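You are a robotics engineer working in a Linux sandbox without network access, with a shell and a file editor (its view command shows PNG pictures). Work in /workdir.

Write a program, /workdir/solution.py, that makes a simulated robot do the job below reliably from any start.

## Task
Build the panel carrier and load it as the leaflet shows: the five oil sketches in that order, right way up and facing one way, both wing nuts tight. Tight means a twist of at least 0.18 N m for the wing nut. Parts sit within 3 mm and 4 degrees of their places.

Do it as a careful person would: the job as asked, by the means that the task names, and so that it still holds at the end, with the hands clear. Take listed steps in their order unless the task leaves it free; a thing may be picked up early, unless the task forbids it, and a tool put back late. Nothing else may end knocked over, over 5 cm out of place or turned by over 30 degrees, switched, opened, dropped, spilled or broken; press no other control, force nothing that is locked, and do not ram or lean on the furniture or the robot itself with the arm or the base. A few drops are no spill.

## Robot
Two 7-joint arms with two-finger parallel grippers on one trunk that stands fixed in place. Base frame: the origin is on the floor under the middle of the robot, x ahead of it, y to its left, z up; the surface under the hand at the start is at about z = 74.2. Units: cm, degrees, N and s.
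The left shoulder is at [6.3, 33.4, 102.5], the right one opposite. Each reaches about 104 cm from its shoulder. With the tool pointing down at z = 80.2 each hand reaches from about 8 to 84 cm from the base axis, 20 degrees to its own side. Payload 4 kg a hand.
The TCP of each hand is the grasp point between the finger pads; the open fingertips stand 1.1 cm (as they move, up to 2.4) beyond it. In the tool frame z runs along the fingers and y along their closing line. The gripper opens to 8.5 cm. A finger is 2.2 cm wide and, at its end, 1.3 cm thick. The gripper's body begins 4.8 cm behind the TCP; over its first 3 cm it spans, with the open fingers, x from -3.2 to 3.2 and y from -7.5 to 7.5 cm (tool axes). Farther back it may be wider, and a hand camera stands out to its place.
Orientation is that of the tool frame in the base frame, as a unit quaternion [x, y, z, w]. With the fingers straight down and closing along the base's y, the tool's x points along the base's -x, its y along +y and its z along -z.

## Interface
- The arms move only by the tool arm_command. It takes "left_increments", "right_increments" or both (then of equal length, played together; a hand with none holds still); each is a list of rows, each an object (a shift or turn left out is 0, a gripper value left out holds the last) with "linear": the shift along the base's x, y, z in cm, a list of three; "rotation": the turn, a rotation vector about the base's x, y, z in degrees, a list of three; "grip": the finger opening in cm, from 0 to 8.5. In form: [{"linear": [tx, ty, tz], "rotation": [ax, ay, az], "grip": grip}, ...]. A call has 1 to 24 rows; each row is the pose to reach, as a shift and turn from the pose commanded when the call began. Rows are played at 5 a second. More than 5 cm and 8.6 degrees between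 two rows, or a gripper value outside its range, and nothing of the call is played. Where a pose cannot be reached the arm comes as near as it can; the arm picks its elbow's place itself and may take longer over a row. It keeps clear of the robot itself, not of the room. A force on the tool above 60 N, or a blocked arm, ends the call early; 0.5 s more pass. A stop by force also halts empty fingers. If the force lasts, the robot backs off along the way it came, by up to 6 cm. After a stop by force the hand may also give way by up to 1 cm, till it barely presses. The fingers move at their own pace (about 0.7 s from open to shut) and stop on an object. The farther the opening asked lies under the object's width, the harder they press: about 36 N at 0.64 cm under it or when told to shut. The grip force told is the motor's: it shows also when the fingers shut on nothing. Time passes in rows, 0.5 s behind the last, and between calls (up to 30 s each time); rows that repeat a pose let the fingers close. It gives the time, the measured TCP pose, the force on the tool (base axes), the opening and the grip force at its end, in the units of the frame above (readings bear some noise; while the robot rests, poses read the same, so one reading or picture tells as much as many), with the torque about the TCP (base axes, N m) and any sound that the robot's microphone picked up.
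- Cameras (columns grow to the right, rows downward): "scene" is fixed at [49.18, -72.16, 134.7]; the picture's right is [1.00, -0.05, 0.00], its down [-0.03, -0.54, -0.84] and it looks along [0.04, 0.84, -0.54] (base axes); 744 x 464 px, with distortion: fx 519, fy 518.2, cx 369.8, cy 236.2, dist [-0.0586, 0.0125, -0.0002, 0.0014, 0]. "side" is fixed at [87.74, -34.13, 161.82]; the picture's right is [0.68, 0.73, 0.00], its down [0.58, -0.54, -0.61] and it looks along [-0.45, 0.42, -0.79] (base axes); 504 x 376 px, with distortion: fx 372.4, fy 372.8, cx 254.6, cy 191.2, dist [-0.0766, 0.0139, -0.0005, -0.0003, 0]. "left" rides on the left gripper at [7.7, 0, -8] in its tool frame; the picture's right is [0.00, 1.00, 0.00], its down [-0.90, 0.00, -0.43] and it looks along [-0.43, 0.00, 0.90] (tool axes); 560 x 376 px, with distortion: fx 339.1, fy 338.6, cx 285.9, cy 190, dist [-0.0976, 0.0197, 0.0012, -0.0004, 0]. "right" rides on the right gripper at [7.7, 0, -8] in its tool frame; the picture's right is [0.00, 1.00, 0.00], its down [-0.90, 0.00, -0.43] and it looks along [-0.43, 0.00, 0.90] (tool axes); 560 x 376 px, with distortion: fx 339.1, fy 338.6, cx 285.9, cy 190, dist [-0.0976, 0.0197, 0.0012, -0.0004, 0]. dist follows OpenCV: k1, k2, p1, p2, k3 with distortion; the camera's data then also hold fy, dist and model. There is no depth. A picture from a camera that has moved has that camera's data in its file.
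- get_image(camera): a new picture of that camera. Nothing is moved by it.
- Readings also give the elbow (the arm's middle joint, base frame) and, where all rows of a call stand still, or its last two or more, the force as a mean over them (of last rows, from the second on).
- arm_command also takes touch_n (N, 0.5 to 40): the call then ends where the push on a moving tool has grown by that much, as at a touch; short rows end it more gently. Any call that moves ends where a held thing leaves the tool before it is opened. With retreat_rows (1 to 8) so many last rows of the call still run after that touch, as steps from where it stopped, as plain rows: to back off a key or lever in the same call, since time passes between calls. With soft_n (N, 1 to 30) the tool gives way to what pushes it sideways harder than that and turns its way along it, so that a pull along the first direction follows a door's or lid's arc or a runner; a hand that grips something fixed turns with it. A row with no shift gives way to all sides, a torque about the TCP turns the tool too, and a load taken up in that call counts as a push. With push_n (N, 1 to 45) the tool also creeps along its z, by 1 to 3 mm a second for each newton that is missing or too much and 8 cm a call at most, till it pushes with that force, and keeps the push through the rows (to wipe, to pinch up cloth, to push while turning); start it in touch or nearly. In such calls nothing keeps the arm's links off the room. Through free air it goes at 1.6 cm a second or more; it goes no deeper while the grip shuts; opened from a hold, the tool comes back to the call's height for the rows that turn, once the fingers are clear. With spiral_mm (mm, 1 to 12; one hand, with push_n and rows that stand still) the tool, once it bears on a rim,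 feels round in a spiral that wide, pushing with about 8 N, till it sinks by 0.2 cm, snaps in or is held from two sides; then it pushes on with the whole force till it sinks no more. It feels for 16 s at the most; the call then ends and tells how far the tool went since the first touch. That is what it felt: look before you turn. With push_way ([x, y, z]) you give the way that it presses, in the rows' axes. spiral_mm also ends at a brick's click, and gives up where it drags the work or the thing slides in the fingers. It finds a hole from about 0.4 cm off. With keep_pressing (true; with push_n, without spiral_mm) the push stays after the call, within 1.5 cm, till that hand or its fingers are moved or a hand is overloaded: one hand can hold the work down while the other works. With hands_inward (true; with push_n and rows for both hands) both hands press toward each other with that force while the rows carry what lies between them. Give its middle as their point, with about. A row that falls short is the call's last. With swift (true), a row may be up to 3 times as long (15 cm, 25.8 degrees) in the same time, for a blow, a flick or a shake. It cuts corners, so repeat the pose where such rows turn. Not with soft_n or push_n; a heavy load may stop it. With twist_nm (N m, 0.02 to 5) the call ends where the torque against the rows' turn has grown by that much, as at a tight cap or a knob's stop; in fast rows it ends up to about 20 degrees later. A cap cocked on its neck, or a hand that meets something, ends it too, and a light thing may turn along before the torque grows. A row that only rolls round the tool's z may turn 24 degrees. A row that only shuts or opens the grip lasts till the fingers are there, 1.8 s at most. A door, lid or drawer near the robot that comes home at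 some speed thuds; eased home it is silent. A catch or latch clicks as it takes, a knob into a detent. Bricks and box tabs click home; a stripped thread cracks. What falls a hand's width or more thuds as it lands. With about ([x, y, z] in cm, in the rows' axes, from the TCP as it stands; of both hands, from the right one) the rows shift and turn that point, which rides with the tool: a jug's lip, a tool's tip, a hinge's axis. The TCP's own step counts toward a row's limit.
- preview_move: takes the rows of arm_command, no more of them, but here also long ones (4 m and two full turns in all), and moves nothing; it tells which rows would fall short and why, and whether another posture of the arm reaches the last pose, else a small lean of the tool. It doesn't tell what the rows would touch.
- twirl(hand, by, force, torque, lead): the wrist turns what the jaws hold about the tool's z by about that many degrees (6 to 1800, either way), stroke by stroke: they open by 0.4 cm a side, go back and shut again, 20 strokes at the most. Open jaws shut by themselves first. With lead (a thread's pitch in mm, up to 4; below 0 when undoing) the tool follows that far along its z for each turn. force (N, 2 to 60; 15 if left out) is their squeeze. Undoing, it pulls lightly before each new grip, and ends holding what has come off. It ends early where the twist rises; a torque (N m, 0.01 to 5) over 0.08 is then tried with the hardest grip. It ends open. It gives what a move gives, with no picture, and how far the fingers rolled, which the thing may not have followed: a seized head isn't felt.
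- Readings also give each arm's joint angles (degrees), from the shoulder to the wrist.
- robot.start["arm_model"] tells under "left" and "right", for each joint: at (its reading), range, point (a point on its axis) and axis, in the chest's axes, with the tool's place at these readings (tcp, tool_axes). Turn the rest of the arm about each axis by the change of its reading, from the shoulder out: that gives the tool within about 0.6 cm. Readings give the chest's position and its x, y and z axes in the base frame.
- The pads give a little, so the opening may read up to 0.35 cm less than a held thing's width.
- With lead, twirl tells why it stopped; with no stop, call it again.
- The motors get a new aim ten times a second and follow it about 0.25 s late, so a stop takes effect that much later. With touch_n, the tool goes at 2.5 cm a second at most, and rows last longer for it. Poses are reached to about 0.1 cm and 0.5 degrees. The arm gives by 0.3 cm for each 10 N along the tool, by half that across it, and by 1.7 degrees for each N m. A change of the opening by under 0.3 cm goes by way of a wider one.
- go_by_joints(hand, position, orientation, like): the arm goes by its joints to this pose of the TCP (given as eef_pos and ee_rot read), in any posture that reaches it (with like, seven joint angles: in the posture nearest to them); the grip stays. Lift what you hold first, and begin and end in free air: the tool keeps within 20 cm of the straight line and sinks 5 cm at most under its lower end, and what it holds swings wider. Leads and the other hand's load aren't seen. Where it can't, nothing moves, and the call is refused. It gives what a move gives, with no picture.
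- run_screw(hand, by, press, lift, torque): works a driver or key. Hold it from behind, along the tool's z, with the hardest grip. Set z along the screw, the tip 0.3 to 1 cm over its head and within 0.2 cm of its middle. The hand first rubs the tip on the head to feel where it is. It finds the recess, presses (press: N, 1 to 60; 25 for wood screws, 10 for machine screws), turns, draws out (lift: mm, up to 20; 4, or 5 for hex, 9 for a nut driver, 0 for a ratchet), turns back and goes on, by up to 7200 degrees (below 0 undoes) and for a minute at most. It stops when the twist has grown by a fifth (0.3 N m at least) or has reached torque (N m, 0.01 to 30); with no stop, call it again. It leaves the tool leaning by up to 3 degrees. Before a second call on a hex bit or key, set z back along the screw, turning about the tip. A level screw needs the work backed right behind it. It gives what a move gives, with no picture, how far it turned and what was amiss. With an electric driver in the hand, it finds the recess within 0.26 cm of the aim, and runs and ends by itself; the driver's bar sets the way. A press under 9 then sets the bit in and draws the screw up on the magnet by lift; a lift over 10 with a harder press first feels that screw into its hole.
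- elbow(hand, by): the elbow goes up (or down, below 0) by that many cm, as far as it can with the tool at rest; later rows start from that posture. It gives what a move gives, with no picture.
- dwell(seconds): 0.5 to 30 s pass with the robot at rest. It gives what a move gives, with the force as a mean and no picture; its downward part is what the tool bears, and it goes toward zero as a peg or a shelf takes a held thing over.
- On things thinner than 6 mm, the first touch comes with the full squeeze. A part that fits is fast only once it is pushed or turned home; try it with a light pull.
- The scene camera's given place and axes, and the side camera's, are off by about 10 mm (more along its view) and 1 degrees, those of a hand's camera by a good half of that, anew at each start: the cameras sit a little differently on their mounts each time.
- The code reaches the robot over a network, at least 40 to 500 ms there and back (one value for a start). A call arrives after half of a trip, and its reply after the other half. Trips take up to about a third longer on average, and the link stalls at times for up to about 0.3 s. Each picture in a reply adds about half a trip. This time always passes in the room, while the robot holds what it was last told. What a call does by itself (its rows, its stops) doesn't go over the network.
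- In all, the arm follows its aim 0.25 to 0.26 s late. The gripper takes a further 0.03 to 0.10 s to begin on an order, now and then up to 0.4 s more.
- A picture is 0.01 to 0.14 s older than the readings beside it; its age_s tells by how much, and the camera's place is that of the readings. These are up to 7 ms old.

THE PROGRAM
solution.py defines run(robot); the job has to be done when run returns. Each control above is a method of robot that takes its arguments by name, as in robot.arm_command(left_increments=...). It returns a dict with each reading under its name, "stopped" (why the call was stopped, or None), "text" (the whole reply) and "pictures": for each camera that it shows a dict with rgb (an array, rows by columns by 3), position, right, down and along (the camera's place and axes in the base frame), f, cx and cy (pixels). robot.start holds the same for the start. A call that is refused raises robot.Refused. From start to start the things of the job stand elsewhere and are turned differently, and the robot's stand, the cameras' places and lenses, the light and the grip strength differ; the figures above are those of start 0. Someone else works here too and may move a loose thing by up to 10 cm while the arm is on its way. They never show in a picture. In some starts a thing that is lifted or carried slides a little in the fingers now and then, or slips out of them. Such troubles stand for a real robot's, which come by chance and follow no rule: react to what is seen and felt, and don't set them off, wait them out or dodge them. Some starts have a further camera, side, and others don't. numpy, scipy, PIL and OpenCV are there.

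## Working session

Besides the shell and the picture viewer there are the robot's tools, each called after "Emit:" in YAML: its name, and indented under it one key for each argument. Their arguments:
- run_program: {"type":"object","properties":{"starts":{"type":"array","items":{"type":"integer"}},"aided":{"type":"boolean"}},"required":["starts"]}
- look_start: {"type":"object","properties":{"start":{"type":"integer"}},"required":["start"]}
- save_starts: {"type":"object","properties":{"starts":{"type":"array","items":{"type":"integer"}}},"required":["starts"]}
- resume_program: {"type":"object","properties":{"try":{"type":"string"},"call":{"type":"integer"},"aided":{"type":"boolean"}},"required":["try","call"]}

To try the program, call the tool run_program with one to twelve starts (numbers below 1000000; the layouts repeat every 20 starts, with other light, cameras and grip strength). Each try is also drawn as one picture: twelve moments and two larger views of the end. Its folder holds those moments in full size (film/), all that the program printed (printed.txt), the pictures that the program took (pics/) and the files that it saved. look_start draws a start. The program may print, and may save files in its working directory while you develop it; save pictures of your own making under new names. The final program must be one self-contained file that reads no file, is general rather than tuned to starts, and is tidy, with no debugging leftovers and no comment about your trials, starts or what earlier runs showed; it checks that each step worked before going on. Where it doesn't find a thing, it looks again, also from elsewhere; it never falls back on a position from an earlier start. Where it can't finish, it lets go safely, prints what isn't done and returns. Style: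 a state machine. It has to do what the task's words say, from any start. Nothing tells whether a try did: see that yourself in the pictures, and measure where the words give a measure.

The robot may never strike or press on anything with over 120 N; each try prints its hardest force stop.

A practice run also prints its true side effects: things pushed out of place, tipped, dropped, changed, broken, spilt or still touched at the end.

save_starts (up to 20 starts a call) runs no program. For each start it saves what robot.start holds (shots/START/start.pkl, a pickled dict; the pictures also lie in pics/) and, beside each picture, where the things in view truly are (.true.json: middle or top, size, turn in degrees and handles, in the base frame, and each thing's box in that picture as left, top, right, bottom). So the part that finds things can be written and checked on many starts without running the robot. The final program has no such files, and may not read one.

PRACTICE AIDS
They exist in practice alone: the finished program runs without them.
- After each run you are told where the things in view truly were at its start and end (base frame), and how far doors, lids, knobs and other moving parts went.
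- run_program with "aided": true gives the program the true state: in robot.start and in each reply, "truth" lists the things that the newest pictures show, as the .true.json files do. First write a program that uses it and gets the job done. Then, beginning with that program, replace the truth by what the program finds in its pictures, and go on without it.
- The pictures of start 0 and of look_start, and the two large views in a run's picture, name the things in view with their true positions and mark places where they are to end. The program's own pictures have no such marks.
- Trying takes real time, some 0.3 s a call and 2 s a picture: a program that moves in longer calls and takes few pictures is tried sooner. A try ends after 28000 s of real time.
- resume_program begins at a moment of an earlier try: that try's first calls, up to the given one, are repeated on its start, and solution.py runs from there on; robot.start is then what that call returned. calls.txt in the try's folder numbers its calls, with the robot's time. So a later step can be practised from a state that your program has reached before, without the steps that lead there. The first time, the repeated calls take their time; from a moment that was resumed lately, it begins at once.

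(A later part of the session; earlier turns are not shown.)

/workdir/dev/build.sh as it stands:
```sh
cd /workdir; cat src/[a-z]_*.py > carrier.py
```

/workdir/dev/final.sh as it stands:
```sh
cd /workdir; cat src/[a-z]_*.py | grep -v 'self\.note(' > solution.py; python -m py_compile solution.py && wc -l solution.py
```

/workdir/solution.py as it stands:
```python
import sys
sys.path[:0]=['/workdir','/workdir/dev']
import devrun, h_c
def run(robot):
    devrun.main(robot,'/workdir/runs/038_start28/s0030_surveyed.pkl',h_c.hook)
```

```bash
cd /workdir; sed -n 1,330p src/g_job.py
```

```text
# ---------------------------------------------------------------- the job

ORDER = ('purple', 'blue', 'green', 'yellow', 'red')
# (point on the table, twist, pitch, distance) for the left hand; the right one takes the mirror image.
SURVEY = [((54, 14), 40, -3, 47), ((44, 30), 100, -25, 44), ((46, 14), 140, 5, 32), ((50, 16), 180, -25, 45),
          ((44, 26), 220, 0, 32), ((46, 6), 260, -25, 44), ((52, 24), 320, -10, 36)]
PARKED = np.array([32.0, 55.0, 110.0])
# Sketches and the handle go in one end first; ENDS is how far their ends lie from their middle.
ENDS = {SKETCH: 7.5, HANDLE: ROD_X}
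SWING = 0.26
FINGER_END = 2.1
SOCKET, SOCKET_TIPS, SOCKET_LAG = 1.2, 1.45, 21.0
TIGHT = 0.26
MOST_SETBACKS = 8


class Setback(Exception):
    """A step did not work out. thing: what has to be looked for again; again: the state to go on with at once."""

    def __init__(self, reason, thing=None, again=None):
        super().__init__(reason)
        self.thing, self.again = thing, again


class Job:
    """The state machine: each state is a method that returns the name of the next one."""

    def __init__(self, robot):
        self.robot = robot
        self.hands = [Hand(robot, name) for name in ('right', 'left')]
        self.scene = Scene(74.2)
        self.scene.order = ORDER
        self.hand, self.holder, self.transfer = self.hands[0], None, None
        self.tight, self.strokes = [], 0
        self.missing, self.setbacks, self.surveys = None, 0, 0

    def run(self, state='survey'):
        while state:
            try:
                state = getattr(self, state)()
            except (Setback, self.robot.Refused) as trouble:
                print(f'{state}: {trouble}')
                self.note('SETBACK', state, trouble)
                self.missing = getattr(trouble, 'thing', None)
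                self.setbacks += 1
                after = {'give_up': 'finish', 'finish': None}
                onward = getattr(trouble, 'again', None) or 'recover'
                state = after.get(state, onward if self.setbacks <= MOST_SETBACKS else 'give_up')

    # ------------------------------------------------------------ moving about

    @property
    def held(self):
        """The part in the hand that is in use, as a list of one or none."""
        return [self.transfer.part] if self.hand is self.holder else []

    def other(self, hand):
        return self.hands[hand is self.hands[0]]

    def use(self, hand):
        """Gets the other hand out of this one's way."""
        self.park(self.other(hand))
        self.hand = hand

    def park(self, hand):
        position = PARKED * (1, hand.side, 1)
        if np.linalg.norm(hand.tool[:3, 3] - position) > 3:
            self.hand = hand
            self.travel(pointing_down(position, hand.bearing(position) + np.clip(hand.wrist, 90, 270)))

    def load(self):
        """The held part's solids, in the tool's frame."""
        return [apply(inverse(self.transfer.grasp), solid) for part in self.held for solid in part.shape.solids]

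    def overhead(self, tool):
        """The pose over this one at which the hand and its load clear everything on the table."""
        scene, corners = self.scene, np.vstack(hand_solids(self.hand.opening) + self.load())
        tops = [apply(thing.pose, thing.shape.corners)[:, 2].max() for thing in scene.others(scene.leaflet, *self.held)]
        level = max(tops + [scene.table_z + ROD_TOP]) + (4.0 if self.held else 2.0)
        for _ in range(2):
            tool = self.hand.within_reach(lifted(tool, max(0.0, level - apply(tool, corners)[:, 2].min())))
        return tool

    def go(self, target, **options):
        self.expect_arrival(self.hand.move(target, **options))

    def expect_arrival(self, stopped):
        self.expect_held()
        if stopped:
            raise Setback(f'a move was stopped: {stopped}')

    def gripping(self):
        return -0.3 < self.transfer.hand.opening - self.transfer.grip.width < 0.2

    def expect_held(self):
        if self.held and not self.gripping():
            self.note('LOST', self.transfer.held_pose(), self.hand.opening, self.hand.reading['stopped'])
            raise Setback(f'the {self.transfer.part.name} left the fingers', self.transfer.part)

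    def rise(self):
        top = self.overhead(self.hand.tool)
        if top[2, 3] > self.hand.tool[2, 3] + 0.2:
            self.go(top, rest=0)

    def travel(self, target, grip=None):
        """Goes up, across and, feeling for anything in the way, down to a pose."""
        self.rise()
        self.hand.unwind(165 if self.held else 140)
        top = self.overhead(target)
        high_enough = top[2, 3] < target[2, 3] + 0.2
        stopped = self.hand.move(top, grip=grip, rest=2 if high_enough else 0)
        if stopped == FELL_SHORT:
            self.rise()
            self.hand.unwind(140)
            stopped = self.hand.move(top, grip=grip, rest=2)
        self.expect_arrival(stopped)
        if not high_enough:
            self.go(target, step=1.0, rest=2, touch_n=8)

    # ------------------------------------------------------------ looking

    def look_from(self, target, twist, pitch, span):
        hand = self.hand
        self.travel(self.overhead(hand.viewpoint(target, hand.bearing(target) + twist, pitch, span)))
        return self.view()

    def view(self):
        """A picture by the hand in use, in which its load is known to hide things."""
        view = self.hand.view()
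        if self.held:
            self.follow_slide(view)
        view.fingers = Solids(view.fingers.solids + self.load())
        return view

    def see_loose(self, part, views):
        fit = self.scene.fit_loose(part, part.pose, views)
        self.note('loose', part.name, inverse(part.pose) @ fit.pose, fit.support, fit.cross_support)
        if fit.support < LEAST_SUPPORT:
            raise Setback(f'the {part.name} is not where it was', part)
        part.pose = fit.pose

    def see_carrier(self, views):
        scene = self.scene
        fit = scene.fit_carrier(scene.base.pose, views, *self.held)
        self.note('carrier', inverse(scene.base.pose) @ fit.pose, fit.support, fit.cross_support)
        if fit.support < LEAST_SUPPORT - 0.08:
            raise Setback('the carrier is not where it was', scene.base)
        scene.move_carrier(fit.pose)

    def fit_held(self, view, freedom, reach, slide=np.eye(4), **options):
        """Fits the held part, which may have moved about the point between the pads."""
        transfer = self.transfer
        pads = transfer.pads()
        guess = transfer.held_pose() @ pose(pads) @ slide @ pose(-pads)
        return fit_edges(alone(transfer.part.shape), guess, [view], freedom, reach=reach, pivot=pads, **options)

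    def measure_held(self):
        """Measures where along its length the part is held."""
        transfer = self.transfer
        fit = self.fit_held(self.hand.view(), (0.1, 0.1, 0.01, 0.1, 0.05, 0.1), 9, colour=transfer.part.colour)
        change = inverse(transfer.held_pose()) @ fit.pose
        self.note('held', change, fit.support, fit.cross_support)
        transfer.grasp = pose((-change[0, 3], 0, 0)) @ transfer.grasp

    def follow_slide(self, view):
        """Sees how far the part has slid down in the fingers. A sketch shows edge on, so its slide has to be felt."""
        transfer, part = self.transfer, self.transfer.part
        if part.colour:
            return
        freedom = (0.01, 0.01, 0.3, 1.0 if part.shape is HANDLE else 0.03, 0.05, 0.03)
        deepest = transfer.overlap() - 0.3
        drops = [0.0, *np.arange(0.35, deepest, 0.35), *np.arange(-0.35, transfer.overlap() - transfer.full_overlap, -0.35)]
        fits = [self.fit_held(view, freedom, 6, pose(-drop * UP)) for drop in drops]
        fit = max(fits, key=lambda fit: fit.support + fit.cross_support / 2 + 0.05 * (fit is fits[0]))
        drop = transfer.held_pose()[2, 3] - fit.pose[2, 3]
        self.note('slide', inverse(transfer.held_pose()) @ fit.pose, fit.support, fit.cross_support)
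        if fit.support < 0.25:
            raise Setback(f'the {part.name} has moved in the fingers', again='put_back')
        transfer.grasp = inverse(fit.pose if abs(drop) > 0.2 else lifted(fit.pose, drop)) @ self.hand.tool

    # ------------------------------------------------------------ states: finding things

    def survey(self):
        """Looks over the whole table with both hands, each time from slightly different places."""
        scene, views, heights = self.scene, [], []
        offset = apply(upright((0, 0, 0), 140 * self.surveys), (5 * (self.surveys > 0), 0, 0))
        self.surveys += 1
        for hand in self.hands:
            self.use(hand)
            stops = [((x, y * hand.side, scene.table_z) + offset, 180 + hand.side * (twist - 180), pitch, span)
                     for (x, y), twist, pitch, span in SURVEY]
            stops.sort(key=lambda stop: stop[1], reverse=bool(hand.wrist > 180))
            own = [self.look_from(*stop) for stop in stops]
            views += own
            if not hand.eye.calibrated:
                result = calibrate(hand.eye, own, scene.table_z)
                self.note('calibration', hand.name, result)
                if not result:
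                    raise Setback(f'the {hand.name} camera saw too little of the table')
                heights.append(result[0])
                hand.eye.calibrated = True
        if heights:
            scene.table_z = float(np.mean(heights))
        if not scene.search_carrier(views):
            raise Setback('the base was not found')
        unseen = scene.search_loose(scene.loose(), views)
        self.note('found', *[(t.name, t.pose) for t in scene.things], 'unseen', *[t.name for t in unseen])
        needed = [thing.name for thing in unseen if thing.pose is None or thing in next_parts(scene)]
        if needed:
            raise Setback(f'not found: {", ".join(needed)}')
        self.choose_front()
        return 'choose'

    def choose_front(self):
        """Either long side of the empty carrier can be its front; takes the one that is easier to load."""
        scene = self.scene
        if any(part.colour for part in scene.carrier):
            return
        fronts = [scene.base.pose, scene.base.pose @ HALF_TURN]
        costs = []
        for scene.base.pose in fronts:
            plans = [plan_fitting(scene, self.hands, [sketch]) for sketch in scene.sketches.values()]
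            costs.append(sum(option.cost if option else 1000 for option in plans))
        scene.base.pose = fronts[np.argmin(costs)]

    def search(self):
        """Looks round the place where the missing thing was last seen."""
        scene, thing = self.scene, self.missing
        centre = np.r_[(scene.stand if thing.colour else thing).pose[:2, 3], scene.table_z + 5]
        twists = sorted((70, 140, 220, 290), reverse=bool(self.hand.wrist > 180))
        views = [self.look_from(centre, twist, -15, 38) for twist in twists]
        reach = 25 if thing.colour else 16
        region = centre[:2] - reach, centre[:2] + reach
        if thing is scene.base:
            if not scene.search_carrier(views, region, *self.held):
                raise Setback('the carrier was not found nearby', thing if self.held else None)
            return 'carry' if self.held else 'choose'
        sought = [other for other in scene.loose() if other.colour] if thing.colour else [thing]
        unseen = scene.search_loose(sought, views, region)
        self.note('search', thing.name, thing.pose, 'unseen', *[t.name for t in unseen])
        return 'survey' if thing in unseen else 'choose'

    # ------------------------------------------------------------ states: fitting a part

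    def choose(self):
        scene = self.scene
        if any(nut in scene.carrier and nut not in self.tight for nut in scene.nuts):
            return 'straddle'
        parts = next_parts(scene)
        if not parts:
            return 'finish'
        self.transfer = plan_fitting(scene, self.hands, parts) or plan_relay(scene, self.hands, parts[0])
        if not self.transfer:
            raise Setback(f'no way was found to fit the {parts[0].name}')
        self.note('transfer', self.transfer.part.name, self.transfer.hand.name, self.transfer.part.pose, self.transfer.seat, self.transfer.grasp, self.transfer.cost)
        return 'pick'

    def pick(self):
        transfer = self.transfer
        hand, part, grip = transfer.hand, transfer.part, transfer.grip
        self.use(hand)
        over = transfer.overlap() + 1.5
        before = pose(part.pose[:3, :3] @ (0, -9 if part.colour else 0, 0))
        self.travel(hand.within_reach(before @ transfer.take(over + 7)), grip.opening)
        views = [self.view()]
        self.see_loose(part, views)
        self.note('facing', part.colour and self.scene.facing(part, part.pose, views))
        if part.colour and self.scene.facing(part, part.pose, views) < 0:
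            part.pose = part.pose @ HALF_TURN
            raise Setback(f'the {part.name} faces the other way', again='choose')
        self.travel(transfer.take(over))
        views.append(self.view())
        self.see_loose(part, views[1:])
        self.see_loose(part, views)
        self.go(transfer.take(over - 0.8), rest=0)
        if hand.move(transfer.take(), step=0.5, touch_n=4):
            raise Setback(f'the fingers met something beside the {part.name}', part)
        hand.set_grip(0)
        self.note('gripped', hand.opening, hand.reading[hand.name + '_grasp_force'], inverse(transfer.take()) @ hand.tool)
        if not self.gripping():
            raise Setback(f'the fingers did not close on the {part.name}', part)
        self.holder = hand
        # The pads square the part up; only what lies in their plane is kept of the tool's error.
        error = inverse(transfer.take()) @ hand.tool
        transfer.grasp = transfer.grasp @ pose(error[:3, 3] * (1, 0, 1), turn_of(error) * (0, 1, 0))
        self.measure_held()
        return 'lift'

    def lift(self):
        """Draws the part straight up from its place, unless something else comes up with it."""
        transfer, hand, start = self.transfer, self.hand, self.hand.tool
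        caught = hand.shift(LIFT * UP, step=0.5, rest=0, touch_n=7 if transfer.part.shape is BOARD else 3)
        self.note('lifted', caught, hand.force, hand.reading[hand.name + '_grasp_force'])
        self.expect_held()
        if caught:
            hand.move(start, step=0.5, touch_n=8)
            hand.set_grip(transfer.grip.opening)
            raise Setback(f'the {transfer.part.name} is caught', transfer.part)
        return 'carry' if transfer.fitting else 'set_down'

    def carry(self):
        """Takes the part over its seat, looking at it and at the carrier from two places."""
        transfer, views = self.transfer, []
        for shift in transfer.grip.looks:
            hover = transfer.put(transfer.entry + max(2.0, transfer.overlap() + 0.4 if transfer.part.colour else 0))
            hover = pose(pointing_down((0, 0, 0), lean_and_yaw(hover)[1])[:3, :2] @ shift) @ hover
            if views:
                self.go(hover, step=1.0, rest=2, touch_n=8)
            else:
                self.travel(self.overhead(hover))
            views.append(self.view())
            self.see_carrier(views)
        return {BOARD: 'thread_board', SKETCH: 'gauge', HANDLE: 'gauge', NUT: 'start_nut'}[transfer.part.shape]

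    def gauge(self):
        """Touches a board's top or a rod with each end of the part, to learn how it has slid and turned in the fingers."""
        transfer, hand = self.transfer, self.hand
        rest_x, rest_y = (ROD_X + BORE_Y, -GROOVE_PITCH / 2) if transfer.part.colour else (ROD_X, 0)
        top = transfer.host.pose @ transfer.seat @ pose((0, rest_y, transfer.entry))
        reach, leading, touches = ENDS[SKETCH], transfer.leading_end(), []

        def heights(values):
            grasp = transfer.slid(*values)
            return [apply(inverse(top) @ tool @ inverse(grasp), corner)[2] for tool, corner in touches]

        drop, doubt = 0.0, transfer.overlap() + 0.8
        for end, step in ((leading, 0.2), (-leading, 0.12)):
            corner = np.array([end * reach, 0, 0])
```

```bash
cd /workdir; sed -n 331,611p src/g_job.py
```

```text
            tool = top @ pose((end * rest_x, 0, drop), (0, end * 8, 0)) @ pose(-corner) @ transfer.grasp
            self.go(lifted(tool, doubt), touch_n=4)
            touched = hand.move(lifted(tool, -1.9), step=step, touch_n=1.5)
            self.expect_held()
            if not touched:
                raise Setback(f'the {transfer.part.name} hangs askew in the fingers', again='put_back')
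            touches.append((hand.tool, corner))
            drop, doubt = heights((0, 0))[0], 1.9
            self.go(lifted(hand.tool, 2), rest=0)
        self.note('gauge', np.array(heights((0, 0))), least_squares(heights, (0, 0)).x)
        transfer.grasp = transfer.slid(*least_squares(heights, (0, 0)).x)
        self.go(transfer.put(transfer.entry + 1.0))
        self.measure_held()
        return 'insert'

    def line_up(self):
        """Brings the part just over its way in."""
        transfer = self.transfer
        for _ in range(3):
            self.hand.move(transfer.put(transfer.entry + 0.25), touch_n=3)
            error = transfer.misfit()
            self.note('align', error, self.hand.reading['stopped'])
            if np.abs(error[:2, 3]).max() < 0.06 and np.abs(turn_of(error)).max() < 0.4:
                break

    def lower(self, by, step, touch):
        """Lowers the held part until it touches. Returns how far it then is over its seat."""
        stopped = self.hand.shift((0, 0, -by), step=step, touch_n=touch)
        self.note('lower', stopped, self.transfer.misfit(), self.hand.force, self.hand.torque)
        self.expect_held()
        return self.transfer.misfit()[2, 3]

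    def feel_round(self, push, width):
        self.hand.play([self.hand.tool] * 4, push_n=push, spiral_mm=width, push_way=[0, 0, -1])
        self.note('spiral', self.hand.reading['stopped'], self.transfer.misfit(), self.hand.force)
        self.expect_held()
        return self.transfer.misfit()[2, 3]

    def thread_board(self):
        """Sets the board's bore on its rod."""
        transfer = self.transfer
        for _ in range(3):
            self.line_up()
            if self.lower(1.2, 0.15, 2) < transfer.entry - 0.5 or self.feel_round(6, 3) < transfer.entry - 0.5:
                return 'seat'
        raise Setback('the board did not go on its rod')

    def insert(self):
        """Eases a part in, one end after the other: each end sinks slowly while it swings to and fro over its way in."""
        transfer, hand = self.transfer, self.hand
        reach, entry = ENDS[transfer.part.shape], transfer.host.pose @ lifted(transfer.seat, transfer.entry)
        inward = -transfer.leading_end()
        corner = pose((-inward * reach, 0, 0))

        def tool(first, second):
            """The first end at this (inward, across, up) from its way in, and the second at this (across, up)."""
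            turn = inward * np.degrees([0, first[2] - second[1], second[0] - first[1]]) / (2 * reach)
            return entry @ corner @ pose(np.multiply(first, (inward, 1, 1)), turn) @ inverse(corner) @ transfer.grasp

        share = np.linspace(0, 1, 22)
        width = SWING * np.minimum(1, 4 * (1 - share))
        along, across, sinking = width * np.sin(10 * np.pi * share), width * np.sin(6 * np.pi * share), 0.1 - 0.65 * share
        if transfer.part.colour:
            # The first corner is kept clear of its groove's floor, and then drawn toward it to free the other.
            first, second = np.full_like(share, 0.28), np.full_like(share, -0.12)
        else:
            first, second = 0.6 * along, 0.3 * along
        stopped = hand.play([tool((first[0], 0, 0.2), (0, 1.2))] * 4, touch_n=4)
        free = hand.force[2]
        for poses in ([tool((x, y, z), (y, z + 1.0)) for x, y, z in zip(first, across, sinking)],
                      [tool((x, 0, -0.65), (y, z)) for x, y, z in zip(second, across, sinking)]):
            stopped = stopped or hand.play(poses + poses[-1:] * 2, touch_n=12)
            self.note('stage', stopped, inverse(entry) @ transfer.held_pose(), hand.force @ entry[:3, :3], hand.torque @ entry[:3, :3], hand.force[2] - free)
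            self.expect_held()
            if stopped:
                raise Setback(f'the {transfer.part.name} met something')
            if hand.force[2] - free > 1.8:
                raise Setback(f'an end of the {transfer.part.name} did not go in')
        return 'seat'

    def seat(self):
        """Slides the part down into its seat; a board that stands on the housing's rim is wiggled in.

        A sketch is let go a little earlier, since only the fingers' ends fit between it and its neighbour.
        """
        transfer, hand = self.transfer, self.hand
        for attempt in range(7 if transfer.part.shape is BOARD else 3):
            height = transfer.misfit()[2, 3]
            if attempt and transfer.part.shape is BOARD and height < 1:
                wiggle = [upright((0, 0.15 * math.sin(4 * angle), 0), (1 + attempt) * math.sin(angle))
                          for angle in np.linspace(0, 2 * np.pi, 22)]
                seat = lifted(transfer.host.pose @ transfer.seat, height)
                hand.play([seat @ step @ transfer.grasp for step in wiggle], push_n=5, push_way=[0, 0, -1])
                self.note('wiggle', hand.reading['stopped'], transfer.misfit(), hand.force)
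                self.go(transfer.put(transfer.misfit()[2, 3] + 0.3))
            elif attempt:
                self.go(transfer.put(height + 0.2))
            short = transfer.overlap() - FINGER_END if transfer.part.colour else -0.7
            height = self.lower(transfer.misfit()[2, 3] - short, 0.4, 3.5 + 2 * min(attempt, 2))
            if height > max(short, 0) + 0.25:
                self.view()
                height = transfer.misfit()[2, 3]
            if height < -0.55 and not transfer.part.colour:
                raise Setback(f'the {transfer.part.name} met no seat', self.scene.base)
            if height < max(short, 0) + 0.25:
                return 'release'
        raise Setback(f'the {transfer.part.name} did not go home')

    def release(self):
        scene, transfer = self.scene, self.transfer
        part = transfer.part
        self.hand.set_grip(0.9 if part.colour else transfer.grip.opening)
        self.holder = None
        part.pose = transfer.host.pose @ transfer.seat
        if transfer.fitting:
            scene.carrier.append(part)
        self.go(lifted(self.hand.tool, transfer.overlap() + 3), step=1.0, rest=2)
        return 'check' if transfer.fitting else 'choose'

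    def check(self):
        """Sees that the part sits in its seat."""
        scene, part = self.scene, self.transfer.part
        for twist in (None, 130, 230):
            views = [self.look_from(part.pose[:3, 3], twist, -15, 36) if twist else self.view()]
            fit = fit_edges(alone(part.shape), part.pose, views, IN_CARRIER, scene.others(part), colour=part.colour)
            self.note('check', part.name, inverse(part.pose) @ fit.pose, fit.support, fit.cross_support)
            if fit.support > LEAST_SUPPORT:
                self.setbacks = 0
                self.see_carrier(views)
                return 'choose'
        scene.carrier.remove(part)
        raise Setback(f'the {part.name} is not in its seat', part)

    def set_down(self):
        """Stands the part on its spot outside the carrier."""
        transfer = self.transfer
        self.travel(transfer.put(transfer.entry + transfer.overlap() + 2))
        self.lower(transfer.misfit()[2, 3] + 1.5, 0.25, 4)
        if transfer.part.colour:
            self.feel_round(6, 3)
        return 'release'

    # ------------------------------------------------------------ states: the wing nuts

    def start_nut(self):
        """Gives the nut its first half turn on the rod, and tries it with a light pull."""
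        scene, transfer, hand = self.scene, self.transfer, self.hand
        self.line_up()
        if self.lower(1.1, 0.12, 2) < transfer.entry - 0.6:
            raise Setback('the nut missed the rod', scene.base)
        if self.setbacks:
            self.feel_round(5, 2)
        axis = pose(transfer.held_pose()[:3, 3])
        hand.play([axis @ upright((0, 0, 0), -8 * k) @ inverse(axis) @ hand.tool for k in range(1, 24)],
                  push_n=4, push_way=[0, 0, -1])
        self.note('turned', hand.reading['stopped'], transfer.misfit(), hand.force, hand.torque)
        held = hand.shift((0, 0, 0.8), step=0.1, touch_n=2.5)
        self.note('pull', held, transfer.misfit(), hand.force)
        if not (held and self.gripping()):
            raise Setback('the nut did not take the thread')
        transfer.part.pose = scene.base.pose @ transfer.seat @ upright((0, 0, transfer.entry - 0.15), yaw_of(transfer.misfit()))
        scene.carrier.append(transfer.part)
        self.holder, self.setbacks, self.strokes = None, 0, 0
        hand.set_grip(transfer.grip.opening)
        return 'straddle'

    def loose_nut(self):
        return next(nut for nut in self.scene.nuts if nut in self.scene.carrier and nut not in self.tight)

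    def socket_pose(self, nut, height=0.0, turn=0.0):
        """The tool's pose with the fingers on both sides of the wings, and room in the wrist for a stroke."""
        tool = lifted(nut.pose, height + SOCKET_TIPS + fingertip(SOCKET)) @ pointing_down((0, 0, 0), turn)
        return tool if 160 < self.hand.twist(tool) <= 340 else tool @ HALF_TURN

    def straddle(self):
        """Looks at the carrier and brings the open fingers down over the nut's wings."""
        hand, nut = self.hand, self.loose_nut()
        if distance(hand.tool, nut.pose) > 1:
            self.travel(self.socket_pose(nut, 1.5), 2.4)
        else:
            self.go(lifted(hand.tool, 1.6), grip=2.4, rest=0)
            self.go(self.socket_pose(nut, 1.5), rest=2)
        self.see_carrier([self.view()])
        for turn in (0, 60, -60):
            self.go(self.socket_pose(nut, 1.4, turn))
            if not hand.move(self.socket_pose(nut, 0, turn), step=0.35, touch_n=3):
                hand.set_grip(SOCKET)
                return 'stroke'
            self.go(lifted(hand.tool, 1.0), rest=0)
        raise Setback('the fingers did not get over the wings', self.scene.base)

    def stroke(self):
        """Turns the nut by half a turn, or until it resists."""
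        hand, nut = self.hand, self.loose_nut()
        end = max(hand.twist(hand.tool) - 180 - SOCKET_LAG, 40)
        while (left := hand.twist(hand.tool) - end) > 5:
            stopped = hand.roll(-left, 20 if self.strokes < 7 else 9, twist_nm=0.12)
            self.note('stroke', self.strokes, stopped, inverse(nut.pose) @ hand.tool, hand.force, hand.torque, hand.opening)
            if (stopped or abs(hand.torque[2]) > 0.1) and self.tighten():
                self.tight.append(nut)
                break
        self.strokes += 1
        sunk = min(THREAD_PITCH / 2, nut.pose[2, 3] - self.scene.table_z - NUT_SEAT_Z)
        nut.pose = upright(nut.pose[:3, 3] - sunk * UP, lean_and_yaw(hand.tool)[1] + SOCKET_LAG)
        if nut in self.tight:
            self.go(hand.tool, grip=2.4)
            self.go(lifted(hand.tool, 3), step=1.0)
            self.setbacks = 0
            return 'choose'
        if self.strokes > 40:
            raise Setback('the nut does not come tight')
        if self.strokes % 4 == 0:
            return 'straddle'
        hand.roll(SOCKET_LAG / 3, 8)
        self.go(lifted(hand.tool, 1.4), rest=0)
        hand.roll(hand.twist(self.socket_pose(nut)) - hand.twist(hand.tool), 22)
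        self.go(self.socket_pose(nut, 1.3), rest=0)
        return 'straddle' if hand.move(self.socket_pose(nut), step=0.35, touch_n=3) else 'stroke'

    def tighten(self):
        """Turns on in small steps while the nut resists. Returns whether the twist reached the mark twice."""
        hand, twists = self.hand, []
        while hand.twist(hand.tool) > 15:
            step = 1.5 if twists and twists[-1] > TIGHT else 4
            hand.play([hand.tool @ upright((0, 0, 0), step)] * 3)
            twists.append(abs(hand.torque[2]))
            self.note('step', hand.twist(hand.tool), hand.force, hand.torque, hand.opening)
            if len(twists) > 1 and (min(twists[-2:]) > TIGHT or max(twists[-2:]) < 0.08):
                return twists[-1] > TIGHT
        return False

    # ------------------------------------------------------------ states: trouble, and the end

    def back_out(self):
        """Lifts the hand clear: with its part if it still holds one, else with the fingers open."""
        transfer = self.transfer
        if self.holder and self.gripping():
            self.use(self.holder)
            if transfer.misfit()[2, 3] < transfer.entry + 1 and distance(transfer.held_pose(), transfer.put()) < 4:
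                self.hand.shift((0, 0, transfer.entry + 1 - transfer.misfit()[2, 3]), step=0.5, touch_n=12)
        else:
            self.holder = None
            if transfer and self.hand.opening < transfer.grip.opening:
                self.hand.set_grip(transfer.grip.opening)
        self.rise()

    def recover(self):
        """Backs out of whatever went wrong, and has the scene or the held part looked at again."""
        self.back_out()
        if self.missing:
            return 'search'
        if not self.held:
            return 'survey'
        self.transfer.failures += 1
        return 'carry' if self.transfer.fitting and self.transfer.failures < 3 else 'put_back'

    def put_back(self):
        """Returns the held part to where it was taken, so that it can be gripped afresh."""
        self.back_out()
        if not self.held:
            return 'survey'
        self.transfer.host, self.transfer.seat = self.scene.table, self.transfer.part.pose
        return 'set_down'

    def give_up(self):
        if self.put_back() == 'set_down':
            self.set_down()
            self.release()
        return 'finish'

    def finish(self):
        scene = self.scene
        undone = [f'{part.name} not fitted' for part in scene.sought if part not in scene.carrier + [scene.leaflet]]
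        undone += ['nut not tight' for nut in scene.nuts if nut in scene.carrier and nut not in self.tight]
        print('Not done: ' + ', '.join(undone) if undone else 'The carrier is built and loaded, and both nuts are tight.')
        for hand in sorted(self.hands, key=lambda hand: hand is not self.hand):
            self.park(hand)


def run(robot):
    Job(robot).run()
```

```bash
cd /workdir; cat dev/devrun.py dev/hx.py dev/usedev.sh dev/hook.sh dev/hook0.sh dev/log.sh; cat dev/ed.py
```

```text
"""Development wrapper: logs, counts calls and pickles the job at each state."""
import json, sys, pickle, os, time, traceback
sys.path.insert(0,'/workdir')
import carrier as C
import numpy as np
_play=C.Hand.play
def play(self,poses,*a,**k):
    r=_play(self,poses,*a,**k)
    if r=='fell short' and 'push_n' not in k: note(None,'FELL SHORT',poses[-1],self.tool,self.stretch(poses[-1]),self.twist(poses[-1]),self.reading[self.name+'_joint angles'],self.reading['text'][-250:])
    return r
C.Hand.play=play
np.set_printoptions(precision=2,suppress=True,linewidth=220)
class Counting:
    def __init__(s,robot,n=0): s._r=robot; s.n=n; s.start=robot.start; s.Refused=robot.Refused; s.t=0; s.pics=0
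    def __getattr__(s,k):
        f=getattr(s._r,k)
        def g(**kw):
            r=f(**kw); s.n+=1; s.t=r.get('t',s.t); s.pics+=k=='get_image'
            if k=='get_image' and isinstance(r.get('truth'),list): open('truth.jsonl','a').write(json.dumps([s.n,s.pics,r['truth']])+'\n')
            return r
        return g
    def __reduce__(s): return (int,(0,))
def fmt(w):
    if isinstance(w,np.ndarray) and w.shape==(4,4): return '['+' '.join(f'{v:.2f}' for v in w[:3,3])+' | '+' '.join(f'{v:.1f}' for v in C.turn_of(w))+']'
    if isinstance(w,float): return f'{w:.2f}'
    if isinstance(w,tuple): return '('+' '.join(map(fmt,w))+')'
    return str(w)
SURVEYS=2; LOG=None; R=None; T0=time.time()
def note(self,*w):
    print(f'{R.n} p{R.pics}',*map(fmt,w),file=LOG,flush=True)
C.Job.note=note
def shape_names(): return {id(v):k for k,v in vars(C).items() if isinstance(v,C.Shape)}
class P(pickle.Pickler):
    def persistent_id(s,o): return shape_names().get(id(o)) if isinstance(o,C.Shape) else None
class U(pickle.Unpickler):
    def persistent_load(s,k): return getattr(C,k)
def load(f): return U(open(f,'rb')).load()
STATES='gauge put_back thread_board lift survey read_leaflet search choose pick carry insert seat release check set_down start_nut straddle stroke recover give_up finish inspect'.split()
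def main(robot,resume=None,hook=None):
    global LOG,R
    LOG=open('log.txt','w'); R=Counting(robot); state='survey'
    if resume:
        job,state,R.n=load(resume); job.robot=R
        for h in job.hands:
            h.robot=R
            if 'left_eef_pos' in robot.start:
                old=h.tool; h.reading=robot.start; note(job,'resume diff',C.inverse(old)@h.tool)
    else: job=C.Job(R)
    for name in [n for n in STATES if hasattr(C.Job,n)]:
        def wrap(f,name=name):
            def g(self):
                for h in self.hands: h.reading={k:v for k,v in h.reading.items() if k!='pictures'}
                P(open(f's{R.n:04d}_{name}.pkl','wb')).dump((self,name,R.n))
                note(self,'==',name,f't={R.t:.0f} real={time.time()-T0:.0f}')
                return f(self)
            return g
        setattr(C.Job,name,wrap(getattr(C.Job,name)))
    _s=C.Job.survey
    def survey(self):
        if self.surveys>=SURVEYS: print('dev stop'); return None
        return _s(self)
    C.Job.survey=survey
    try:
        if hook: hook(job,state)
        else: job.run(state)
    except Exception:
        traceback.print_exc(file=LOG); LOG.flush()
    note(job,'== end',f't={R.t:.0f} real={time.time()-T0:.0f}')
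"""helpers for hooks"""
from carrier import *
import devrun
def step(job,s):
    try: return getattr(job,s)()
    except Setback as z:
        job.note('SETBACK',s,z); job.missing=z.thing; return z.again or 'recover'
def truth(job,key):
    tr=job.robot.get_image(camera=job.hand.name)['truth']
    return [(x['centre'],x['yaw'],x['tilt']) for x in tr if key in x['name']]
def save(job,name):
    for h in job.hands: h.reading={k:v for k,v in h.reading.items() if k!='pictures'}
    devrun.P(open(f's{devrun.R.n:04d}_{name}.pkl','wb')).dump((job,name,devrun.R.n)); job.note('== saved',name)
def fetch(job,part):
    sc=job.scene
    job.transfer=t=plan(sc,job.hands,part,sc.table,[part.pose],GRIPS[part.shape][:1])
    job.pick(); job.lift(); return t
def drop_at(job,place,height=0.5):
    t=job.transfer; low=apply(place,t.part.shape.corners)[:,2].min()
    place=lifted(place,job.scene.table_z+height-low)
    job.travel(place@t.grasp); job.holder=None; job.hand.set_grip(8.5)
    job.hand.move(job.hand.tool@pose((0,0,-7))); job.hand.shift((0,0,8)); t.part.pose=place
cd /workdir; sh dev/build.sh; printf "import sys\nsys.path.insert(0,'/workdir/dev')\nimport devrun\ndef run(robot):\n    devrun.main(robot)\n" > solution.py
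# usage: hook.sh pkl hookfile
cd /workdir; sh dev/build.sh
printf "import sys\nsys.path[:0]=['/workdir','/workdir/dev']\nimport devrun, $2\ndef run(robot):\n    devrun.main(robot,'$1',$2.hook)\n" > solution.py
# usage: hook0.sh hookfile   (from the start)
cd /workdir; sh dev/build.sh
printf "import sys\nsys.path[:0]=['/workdir','/workdir/dev']\nimport devrun, $1\ndef run(robot):\n    devrun.main(robot,None,$1.hook)\n" > solution.py
# usage: log.sh rundir-glob [width]
cat /workdir/runs/$1/log.txt | sed -E 's/stopped in row ([0-9]+) \((left|right) hand\): the force on the tool changed[^[]*/T\1 /; s/stopped in row ([0-9]+) \((left|right) hand\): ([^;]*);[^[]*/S\1(\3) /; s/-0\.0+([ ]|\])/0\1/g; s/ 0\.0+([ ]|\])/ 0\1/g' | cut -c1-${2:-200}
def sub(f,a,b,cnt=1):
    f='/workdir/src/'+f; s=open(f).read(); assert s.count(a)>=1,(f,a[:60]); open(f,'w').write(s.replace(a,b,cnt))
def between(f,a,b,new):
    f='/workdir/src/'+f; s=open(f).read(); i=s.index(a); j=s.index(b,i); open(f,'w').write(s[:i]+new+s[j:])
```

```bash
cd /workdir; sh dev/build.sh; cd dev; timeout 300 python -u mock.py 0.06 5 2>&1 | tail -5; cd ..; sh dev/final.sh; cat dev/mock.py | head -80
```

```text
pick: the red is not where it was
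pick: the handle is not where it was
pick: the nut is not where it was
The carrier is built and loaded, and both nuts are tight.
5 438 {'survey': 1, 'choose': 18, 'pick': 17, 'lift': 13, 'carry': 14, 'recover': 8, 'search': 8, 'thread_board': 3, 'seat': 9, 'release': 8, 'check': 8, 'gauge': 7, 'insert': 7, 'start_nut': 2, 'straddle': 4, 'stroke': 12, 'finish': 1}
1753 solution.py
"""Kinematic stand-in that only exercises the code paths."""
import sys, pickle, random, collections
sys.path[:0]=['/workdir','/workdir/dev']
import carrier as C, numpy as np
from carrier import *
from plan1 import mk
class Mock:
    class Refused(Exception): pass
    def __init__(s,i):
        s.start=pickle.load(open(f'/workdir/shots/{i}/start.pkl','rb')); s.r=dict(s.start); s.n=0
    def tool(s,n):
        m=pose(s.r[n+'_eef_pos']); m[:3,:3]=Rotation.from_quat(s.r[n+'_ee_rot']).as_matrix(); return m
    def arm_command(s,**k):
        job=s.job; s.n+=1; s.r=dict(s.r); s.r['stopped']=None
        for h in job.hands:
            n=h.name; rows=k.get(n+'_increments')
            if not rows: continue
            assert 1<=len(rows)<=24
            T0=s.tool(n); prev=T0; J=list(s.r[n+'_joint angles']); s.r[n+'_wrist_torque']=[0,0,0]
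            for row in rows:
                T=pose(turn=row['rotation'])@T0; T[:3,3]=T0[:3,3]+row['linear']
                d=inverse(prev)@T; w=turn_of(d)
                assert np.linalg.norm(d[:3,3])<=5 and (np.linalg.norm(w)<=8.6 or (np.linalg.norm(w[:2])<0.1 and abs(w[2])<=24)),(STATE,d[:3,3],w)
                J[6]+=wrap(h.twist(T)-h.twist(prev))*h.roll_sign; prev=T
                if h.stretch(T)>73.6: print('  far',STATE,h.stretch(T))
                if 'grip' in row:
                    assert 0<=row['grip']<=8.5
                    s.r[n+'_width']=row['grip'] or job.transfer.grip.width
            t=job.transfer
            if 'touch_n' in k and job.holder is h and STATE in('seat','set_down','start_nut','gauge'):
                z=(inverse(t.host.pose@t.seat)@T@inverse(t.grasp))[2,3]; floor=t.entry-0.1 if STATE in('start_nut','gauge') else 0
                if STATE=='gauge': z-=1.05
                if (z<floor and not(STATE=='gauge' and k['touch_n']>2)) or k['touch_n']==2.5: T=lifted(T,floor-z); s.r['stopped']='touch'
            if STATE=='stroke' and job.strokes>4: s.r[n+'_wrist_torque']=[0,0,0.3]
            if job.holder is h and random.random()<P/4: s.r[n+'_width']=0.0
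            s.r[n+'_eef_pos']=T[:3,3].tolist(); s.r[n+'_ee_rot']=Rotation.from_matrix(T[:3,:3]).as_quat().tolist(); s.r[n+'_joint angles']=J
        return s.r
    def get_image(s,camera):
        p=dict(s.start['pictures'][camera]); c=s.tool(camera)@CAMERA_MOUNT
        p.update(position=c[:3,3],right=c[:3,0],down=c[:3,1],along=c[:3,2]); return {'pictures':{camera:p}}
def fake_fit(parts,guess,*a,**k):
    return Fit(guess,*((0.1,0.0) if random.random()<P else (0.9,0.9)))
C.fit_edges=fake_fit; C.calibrate=lambda *a:(74.2,0.01)
C.Scene.search_carrier=lambda *a:True
C.Scene.search_loose=lambda s,things,*a:[t for t in things if random.random()<P]
C.Job.note=lambda *a:None
seen=collections.Counter()
for name in [n for n,f in vars(C.Job).items() if n in 'gauge put_back survey read_leaflet search choose pick lift carry inspect thread_board insert seat release check set_down start_nut straddle stroke recover give_up finish'.split()]:
    def w(f,name=name):
        def g(self):
            global STATE; STATE=name; seen[name]+=1; return f(self)
        return g
    setattr(C.Job,name,w(getattr(C.Job,name)))
if __name__=='__main__':
  P=float(sys.argv[1])
  for i in map(int,sys.argv[2:]):
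    random.seed(i); r=Mock(i); r.job=job=C.Job(r); job.scene=mk(i)[0]; job.run(); print(i,r.n,dict(seen)); seen.clear()
```

Emit:
run_program:
  starts: [34,35,36,37]

```text
start 34: the program ran to its end; ended at 1751 s after 721 calls; force stops 0; side effects: none; picture: runs/041_start34/film.png
truly, at the start (base frame, cm): carrier base middle [32.5, -2.0, 81.3], turned 91.0 degrees; grooved end board middle [25.6, 14.0, 79.6], turned 93.0 degrees; grooved end board middle [41.9, 14.3, 79.6], turned -112.0 degrees; purple oil sketch middle [30.2, -30.6, 79.8], turned -81.0 degrees; blue oil sketch middle [41.3, -28.8, 79.8], turned -81.0 degrees; green oil sketch middle [24.7, -31.5, 79.8], turned -81.0 degrees; yellow oil sketch middle [46.8, -27.9, 79.8], turned -81.0 degrees; red oil sketch middle [35.7, -29.7, 79.8], turned -81.0 degrees; carrying handle middle [51.4, 18.0, 76.7], turned 94.0 degrees; wing nut middle [44.7, 3.2, 75.3], turned -65.0 degrees; wing nut middle [51.7, -2.4, 75.3], turned -169.0 degrees; slotted drying stand middle [35.7, -29.7, 75.4], turned -81.0 degrees; leaflet middle [69.8, -7.2, 87.5], turned -103.0 degrees
truly, at the end (base frame, cm): carrier base middle [32.5, -2.0, 81.3], turned 90.0 degrees; grooved end board middle [32.6, 6.2, 80.9], turned 90.0 degrees; grooved end board middle [32.5, -10.2, 80.9], turned -90.0 degrees; purple oil sketch middle [36.5, -2.1, 81.0], turned -90.0 degrees; blue oil sketch middle [34.5, -2.1, 81.0], turned -90.0 degrees; green oil sketch middle [32.5, -2.1, 81.0], turned -90.0 degrees; yellow oil sketch middle [30.5, -2.1, 81.0], turned -90.0 degrees; red oil sketch middle [28.5, -2.1, 81.0], turned -91.0 degrees; carrying handle middle [32.4, -2.0, 88.9], turned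 90.0 degrees; wing nut middle [32.4, -10.6, 88.7], turned 6.0 degrees; wing nut middle [32.5, 6.6, 88.7], turned -164.0 degrees; slotted drying stand middle [35.7, -29.7, 75.4], turned -81.0 degrees
pick: a move was stopped: fell short
pick: a move was stopped: fell short
pick: a move was stopped: fell short
pick: a move was stopped: fell short
pick: a move was stopped: fell short
pick: a move was stopped: fell short
The carrier is built and loaded, and both nuts are tight.

start 35: the program ran to its end; ended at 1092 s after 522 calls; force stops 0; side effects: none; picture: runs/041_start35/film.png
truly, at the start (base frame, cm): carrier base middle [46.5, -4.1, 81.3], turned 88.0 degrees; grooved end board middle [43.1, 11.2, 79.6], turned 82.0 degrees; grooved end board middle [54.5, 19.7, 79.6], turned -68.0 degrees; purple oil sketch middle [54.5, -34.8, 79.8], turned -106.0 degrees; blue oil sketch middle [65.3, -38.0, 79.8], turned -106.0 degrees; green oil sketch middle [49.1, -33.3, 79.8], turned -106.0 degrees; yellow oil sketch middle [70.6, -39.5, 79.8], turned -106.0 degrees; red oil sketch middle [59.9, -36.4, 79.8], turned -106.0 degrees; carrying handle middle [68.2, 11.7, 76.7], turned 90.0 degrees; wing nut middle [67.6, -21.2, 75.3], turned -147.0 degrees; wing nut middle [58.1, -22.7, 75.3], turned -118.0 degrees; slotted drying stand middle [59.9, -36.4, 75.4], turned -106.0 degrees
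truly, at the end (base frame, cm): carrier base middle [46.6, -4.0, 81.3], turned 88.0 degrees; grooved end board middle [47.0, 4.2, 80.9], turned 88.0 degrees; grooved end board middle [46.4, -12.2, 80.9], turned -92.0 degrees; purple oil sketch middle [50.6, -4.1, 81.0], turned -92.0 degrees; blue oil sketch middle [48.6, -4.1, 81.0], turned -92.0 degrees; green oil sketch middle [46.7, -4.0, 81.0], turned -92.0 degrees; yellow oil sketch middle [44.7, -3.8, 81.0], turned -92.0 degrees; red oil sketch middle [42.6, -3.8, 81.0], turned -92.0 degrees; carrying handle middle [46.6, -4.1, 88.9], turned 88.0 degrees; wing nut middle [46.3, -12.6, 88.7], turned -85.0 degrees; wing nut middle [46.9, 4.6, 88.7], turned -78.0 degrees
The carrier is built and loaded, and both nuts are tight.

start 36: the program ran to its end; ended at 1185 s after 529 calls; force stops 0; side effects: none; picture: runs/041_start36/film.png
truly, at the start (base frame, cm): carrier base middle [49.0, 3.3, 81.3], turned -45.0 degrees; grooved end board middle [43.4, 20.6, 79.6], turned 90.0 degrees; grooved end board middle [57.3, 23.1, 79.6], turned -53.0 degrees; purple oil sketch middle [46.4, -31.4, 79.8], turned -64.0 degrees; blue oil sketch middle [56.5, -26.5, 79.8], turned -64.0 degrees; green oil sketch middle [41.4, -33.9, 79.8], turned -64.0 degrees; yellow oil sketch middle [61.6, -24.1, 79.8], turned -64.0 degrees; red oil sketch middle [51.5, -29.0, 79.8], turned -64.0 degrees; carrying handle middle [53.0, 40.2, 76.7], turned -11.0 degrees; wing nut middle [65.4, -0.1, 75.3], turned -56.0 degrees; wing nut middle [65.8, -8.7, 75.3], turned 18.0 degrees; slotted drying stand middle [51.5, -29.0, 75.4], turned -64.0 degrees
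truly, at the end (base frame, cm): carrier base middle [48.9, 3.2, 81.3], turned -45.0 degrees; grooved end board middle [43.1, 9.0, 80.9], turned 135.0 degrees; grooved end board middle [54.7, -2.6, 80.9], turned -45.0 degrees; purple oil sketch middle [51.7, 6.0, 81.0], turned -45.0 degrees; blue oil sketch middle [50.3, 4.5, 81.0], turned -45.0 degrees; green oil sketch middle [48.9, 3.2, 81.0], turned -45.0 degrees; yellow oil sketch middle [47.6, 1.8, 81.0], turned -45.0 degrees; red oil sketch middle [46.2, 0.3, 81.0], turned -45.0 degrees; carrying handle middle [48.9, 3.2, 88.9], turned -45.0 degrees; wing nut middle [42.8, 9.3, 88.7], turned -77.0 degrees; wing nut middle [54.9, -2.9, 88.7], turned 102.0 degrees
The carrier is built and loaded, and both nuts are tight.

start 37: the program ran to its end; ended at 883 s after 292 calls; force stops 0; side effects: none; picture: runs/041_start37/film.png
truly, at the start (base frame, cm): carrier base middle [53.4, -3.6, 81.3], turned -64.0 degrees; grooved end board middle [50.1, 18.3, 79.6], turned 102.0 degrees; grooved end board middle [51.0, 27.4, 79.6], turned -100.0 degrees; purple oil sketch middle [60.5, -33.2, 79.8], turned -73.0 degrees; blue oil sketch middle [71.2, -29.9, 79.8], turned -73.0 degrees; green oil sketch middle [55.1, -34.9, 79.8], turned -73.0 degrees; yellow oil sketch middle [76.5, -28.3, 79.8], turned -73.0 degrees; red oil sketch middle [65.8, -31.6, 79.8], turned -73.0 degrees; carrying handle middle [67.1, 25.6, 76.7], turned 108.0 degrees; wing nut middle [69.6, 10.1, 75.3], turned -41.0 degrees; wing nut middle [72.9, -8.2, 75.3], turned 103.0 degrees; slotted drying stand middle [65.8, -31.6, 75.4], turned -73.0 degrees; leaflet middle [88.6, 3.2, 87.5], turned -98.0 degrees
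truly, at the end (base frame, cm): carrier base middle [53.4, -3.6, 81.3], turned -64.0 degrees; grooved end board middle [49.8, 23.7, 76.6], turned 80.0 degrees; grooved end board middle [52.2, 33.9, 75.4], turned -111.0 degrees; purple oil sketch middle [60.5, -33.2, 79.8], turned -73.0 degrees; blue oil sketch middle [71.2, -29.9, 79.8], turned -73.0 degrees; green oil sketch middle [55.1, -34.9, 79.8], turned -73.0 degrees; yellow oil sketch middle [76.5, -28.3, 79.8], turned -73.0 degrees; red oil sketch middle [65.8, -31.6, 79.8], turned -73.0 degrees; carrying handle middle [67.1, 25.6, 76.7], turned 108.0 degrees; wing nut middle [69.6, 10.1, 75.3], turned -41.0 degrees; wing nut middle [72.9, -8.2, 75.3], turned 103.0 degrees
survey: not found: yellow
survey: not found: yellow
survey: not found: yellow
carry: the board left the fingers
survey: not found: board, board
survey: not found: board, board
survey: not found: board, board
survey: not found: board, board
survey: not found: board, board
Not done: board not fitted, board not fitted, handle not fitted, red not fitted, yellow not fitted, green not fitted, blue not fitted, purple not fitted, nut not fitted, nut not fitted
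```

```bash
cd /workdir; ls runs/041_start34 runs/041_start37; head -5 runs/041_start34/calls.txt | cut -c1-300; grep -n -i "short" runs/041_start34/calls.txt | head -20 | cut -c1-300; ls runs/041_start37/pics | head -100 | tr '\n' ' '
```

```text
runs/041_start34:
calls.txt
film
film.png
pics
printed.txt
solution.py

runs/041_start37:
calls.txt
film
film.png
pics
printed.txt
solution.py
1 4.5 s arm_command
2 6.7 s arm_command
3 6.9 s get_image
4 10.4 s arm_command
5 10.6 s get_image
000_left.json 000_left.png 000_right.json 000_right.png 000_scene.json 000_scene.png 000_side.json 000_side.png 004_right.json 004_right.png 006_right.json 006_right.png 009_right.json 009_right.png 011_right.json 011_right.png 014_right.json 014_right.png 016_right.json 016_right.png 019_right.json 019_right.png 023_left.json 023_left.png 026_left.json 026_left.png 028_left.json 028_left.png 031_left.json 031_left.png 033_left.json 033_left.png 036_left.json 036_left.png 038_left.json 038_left.png 042_right.json 042_right.png 045_right.json 045_right.png 047_right.json 047_right.png 050_right.json 050_right.png 052_right.json 052_right.png 055_right.json 055_right.png 057_right.json 057_right.png 061_left.json 061_left.png 064_left.json 064_left.png 066_left.json 066_left.png 068_left.json 068_left.png 071_left.json 071_left.png 073_left.json 073_left.png 076_left.json 076_left.png 080_right.json 080_right.png 082_right.json 082_right.png 085_right.json 085_right.png 087_right.json 087_right.png 089_right.json 089_right.png 091_right.json 091_right.png 094_right.json 094_right.png 097_left.json 097_left.png 100_left.json 100_left.png 102_left.json 102_left.png 104_left.json 104_left.png 106_left.json 106_left.png 109_left.json 109_left.png 111_left.json 111_left.png 115_right.json 115_right.png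 117_right.json 117_right.png 119_right.json 119_right.png 122_right.json 122_right.png 
```

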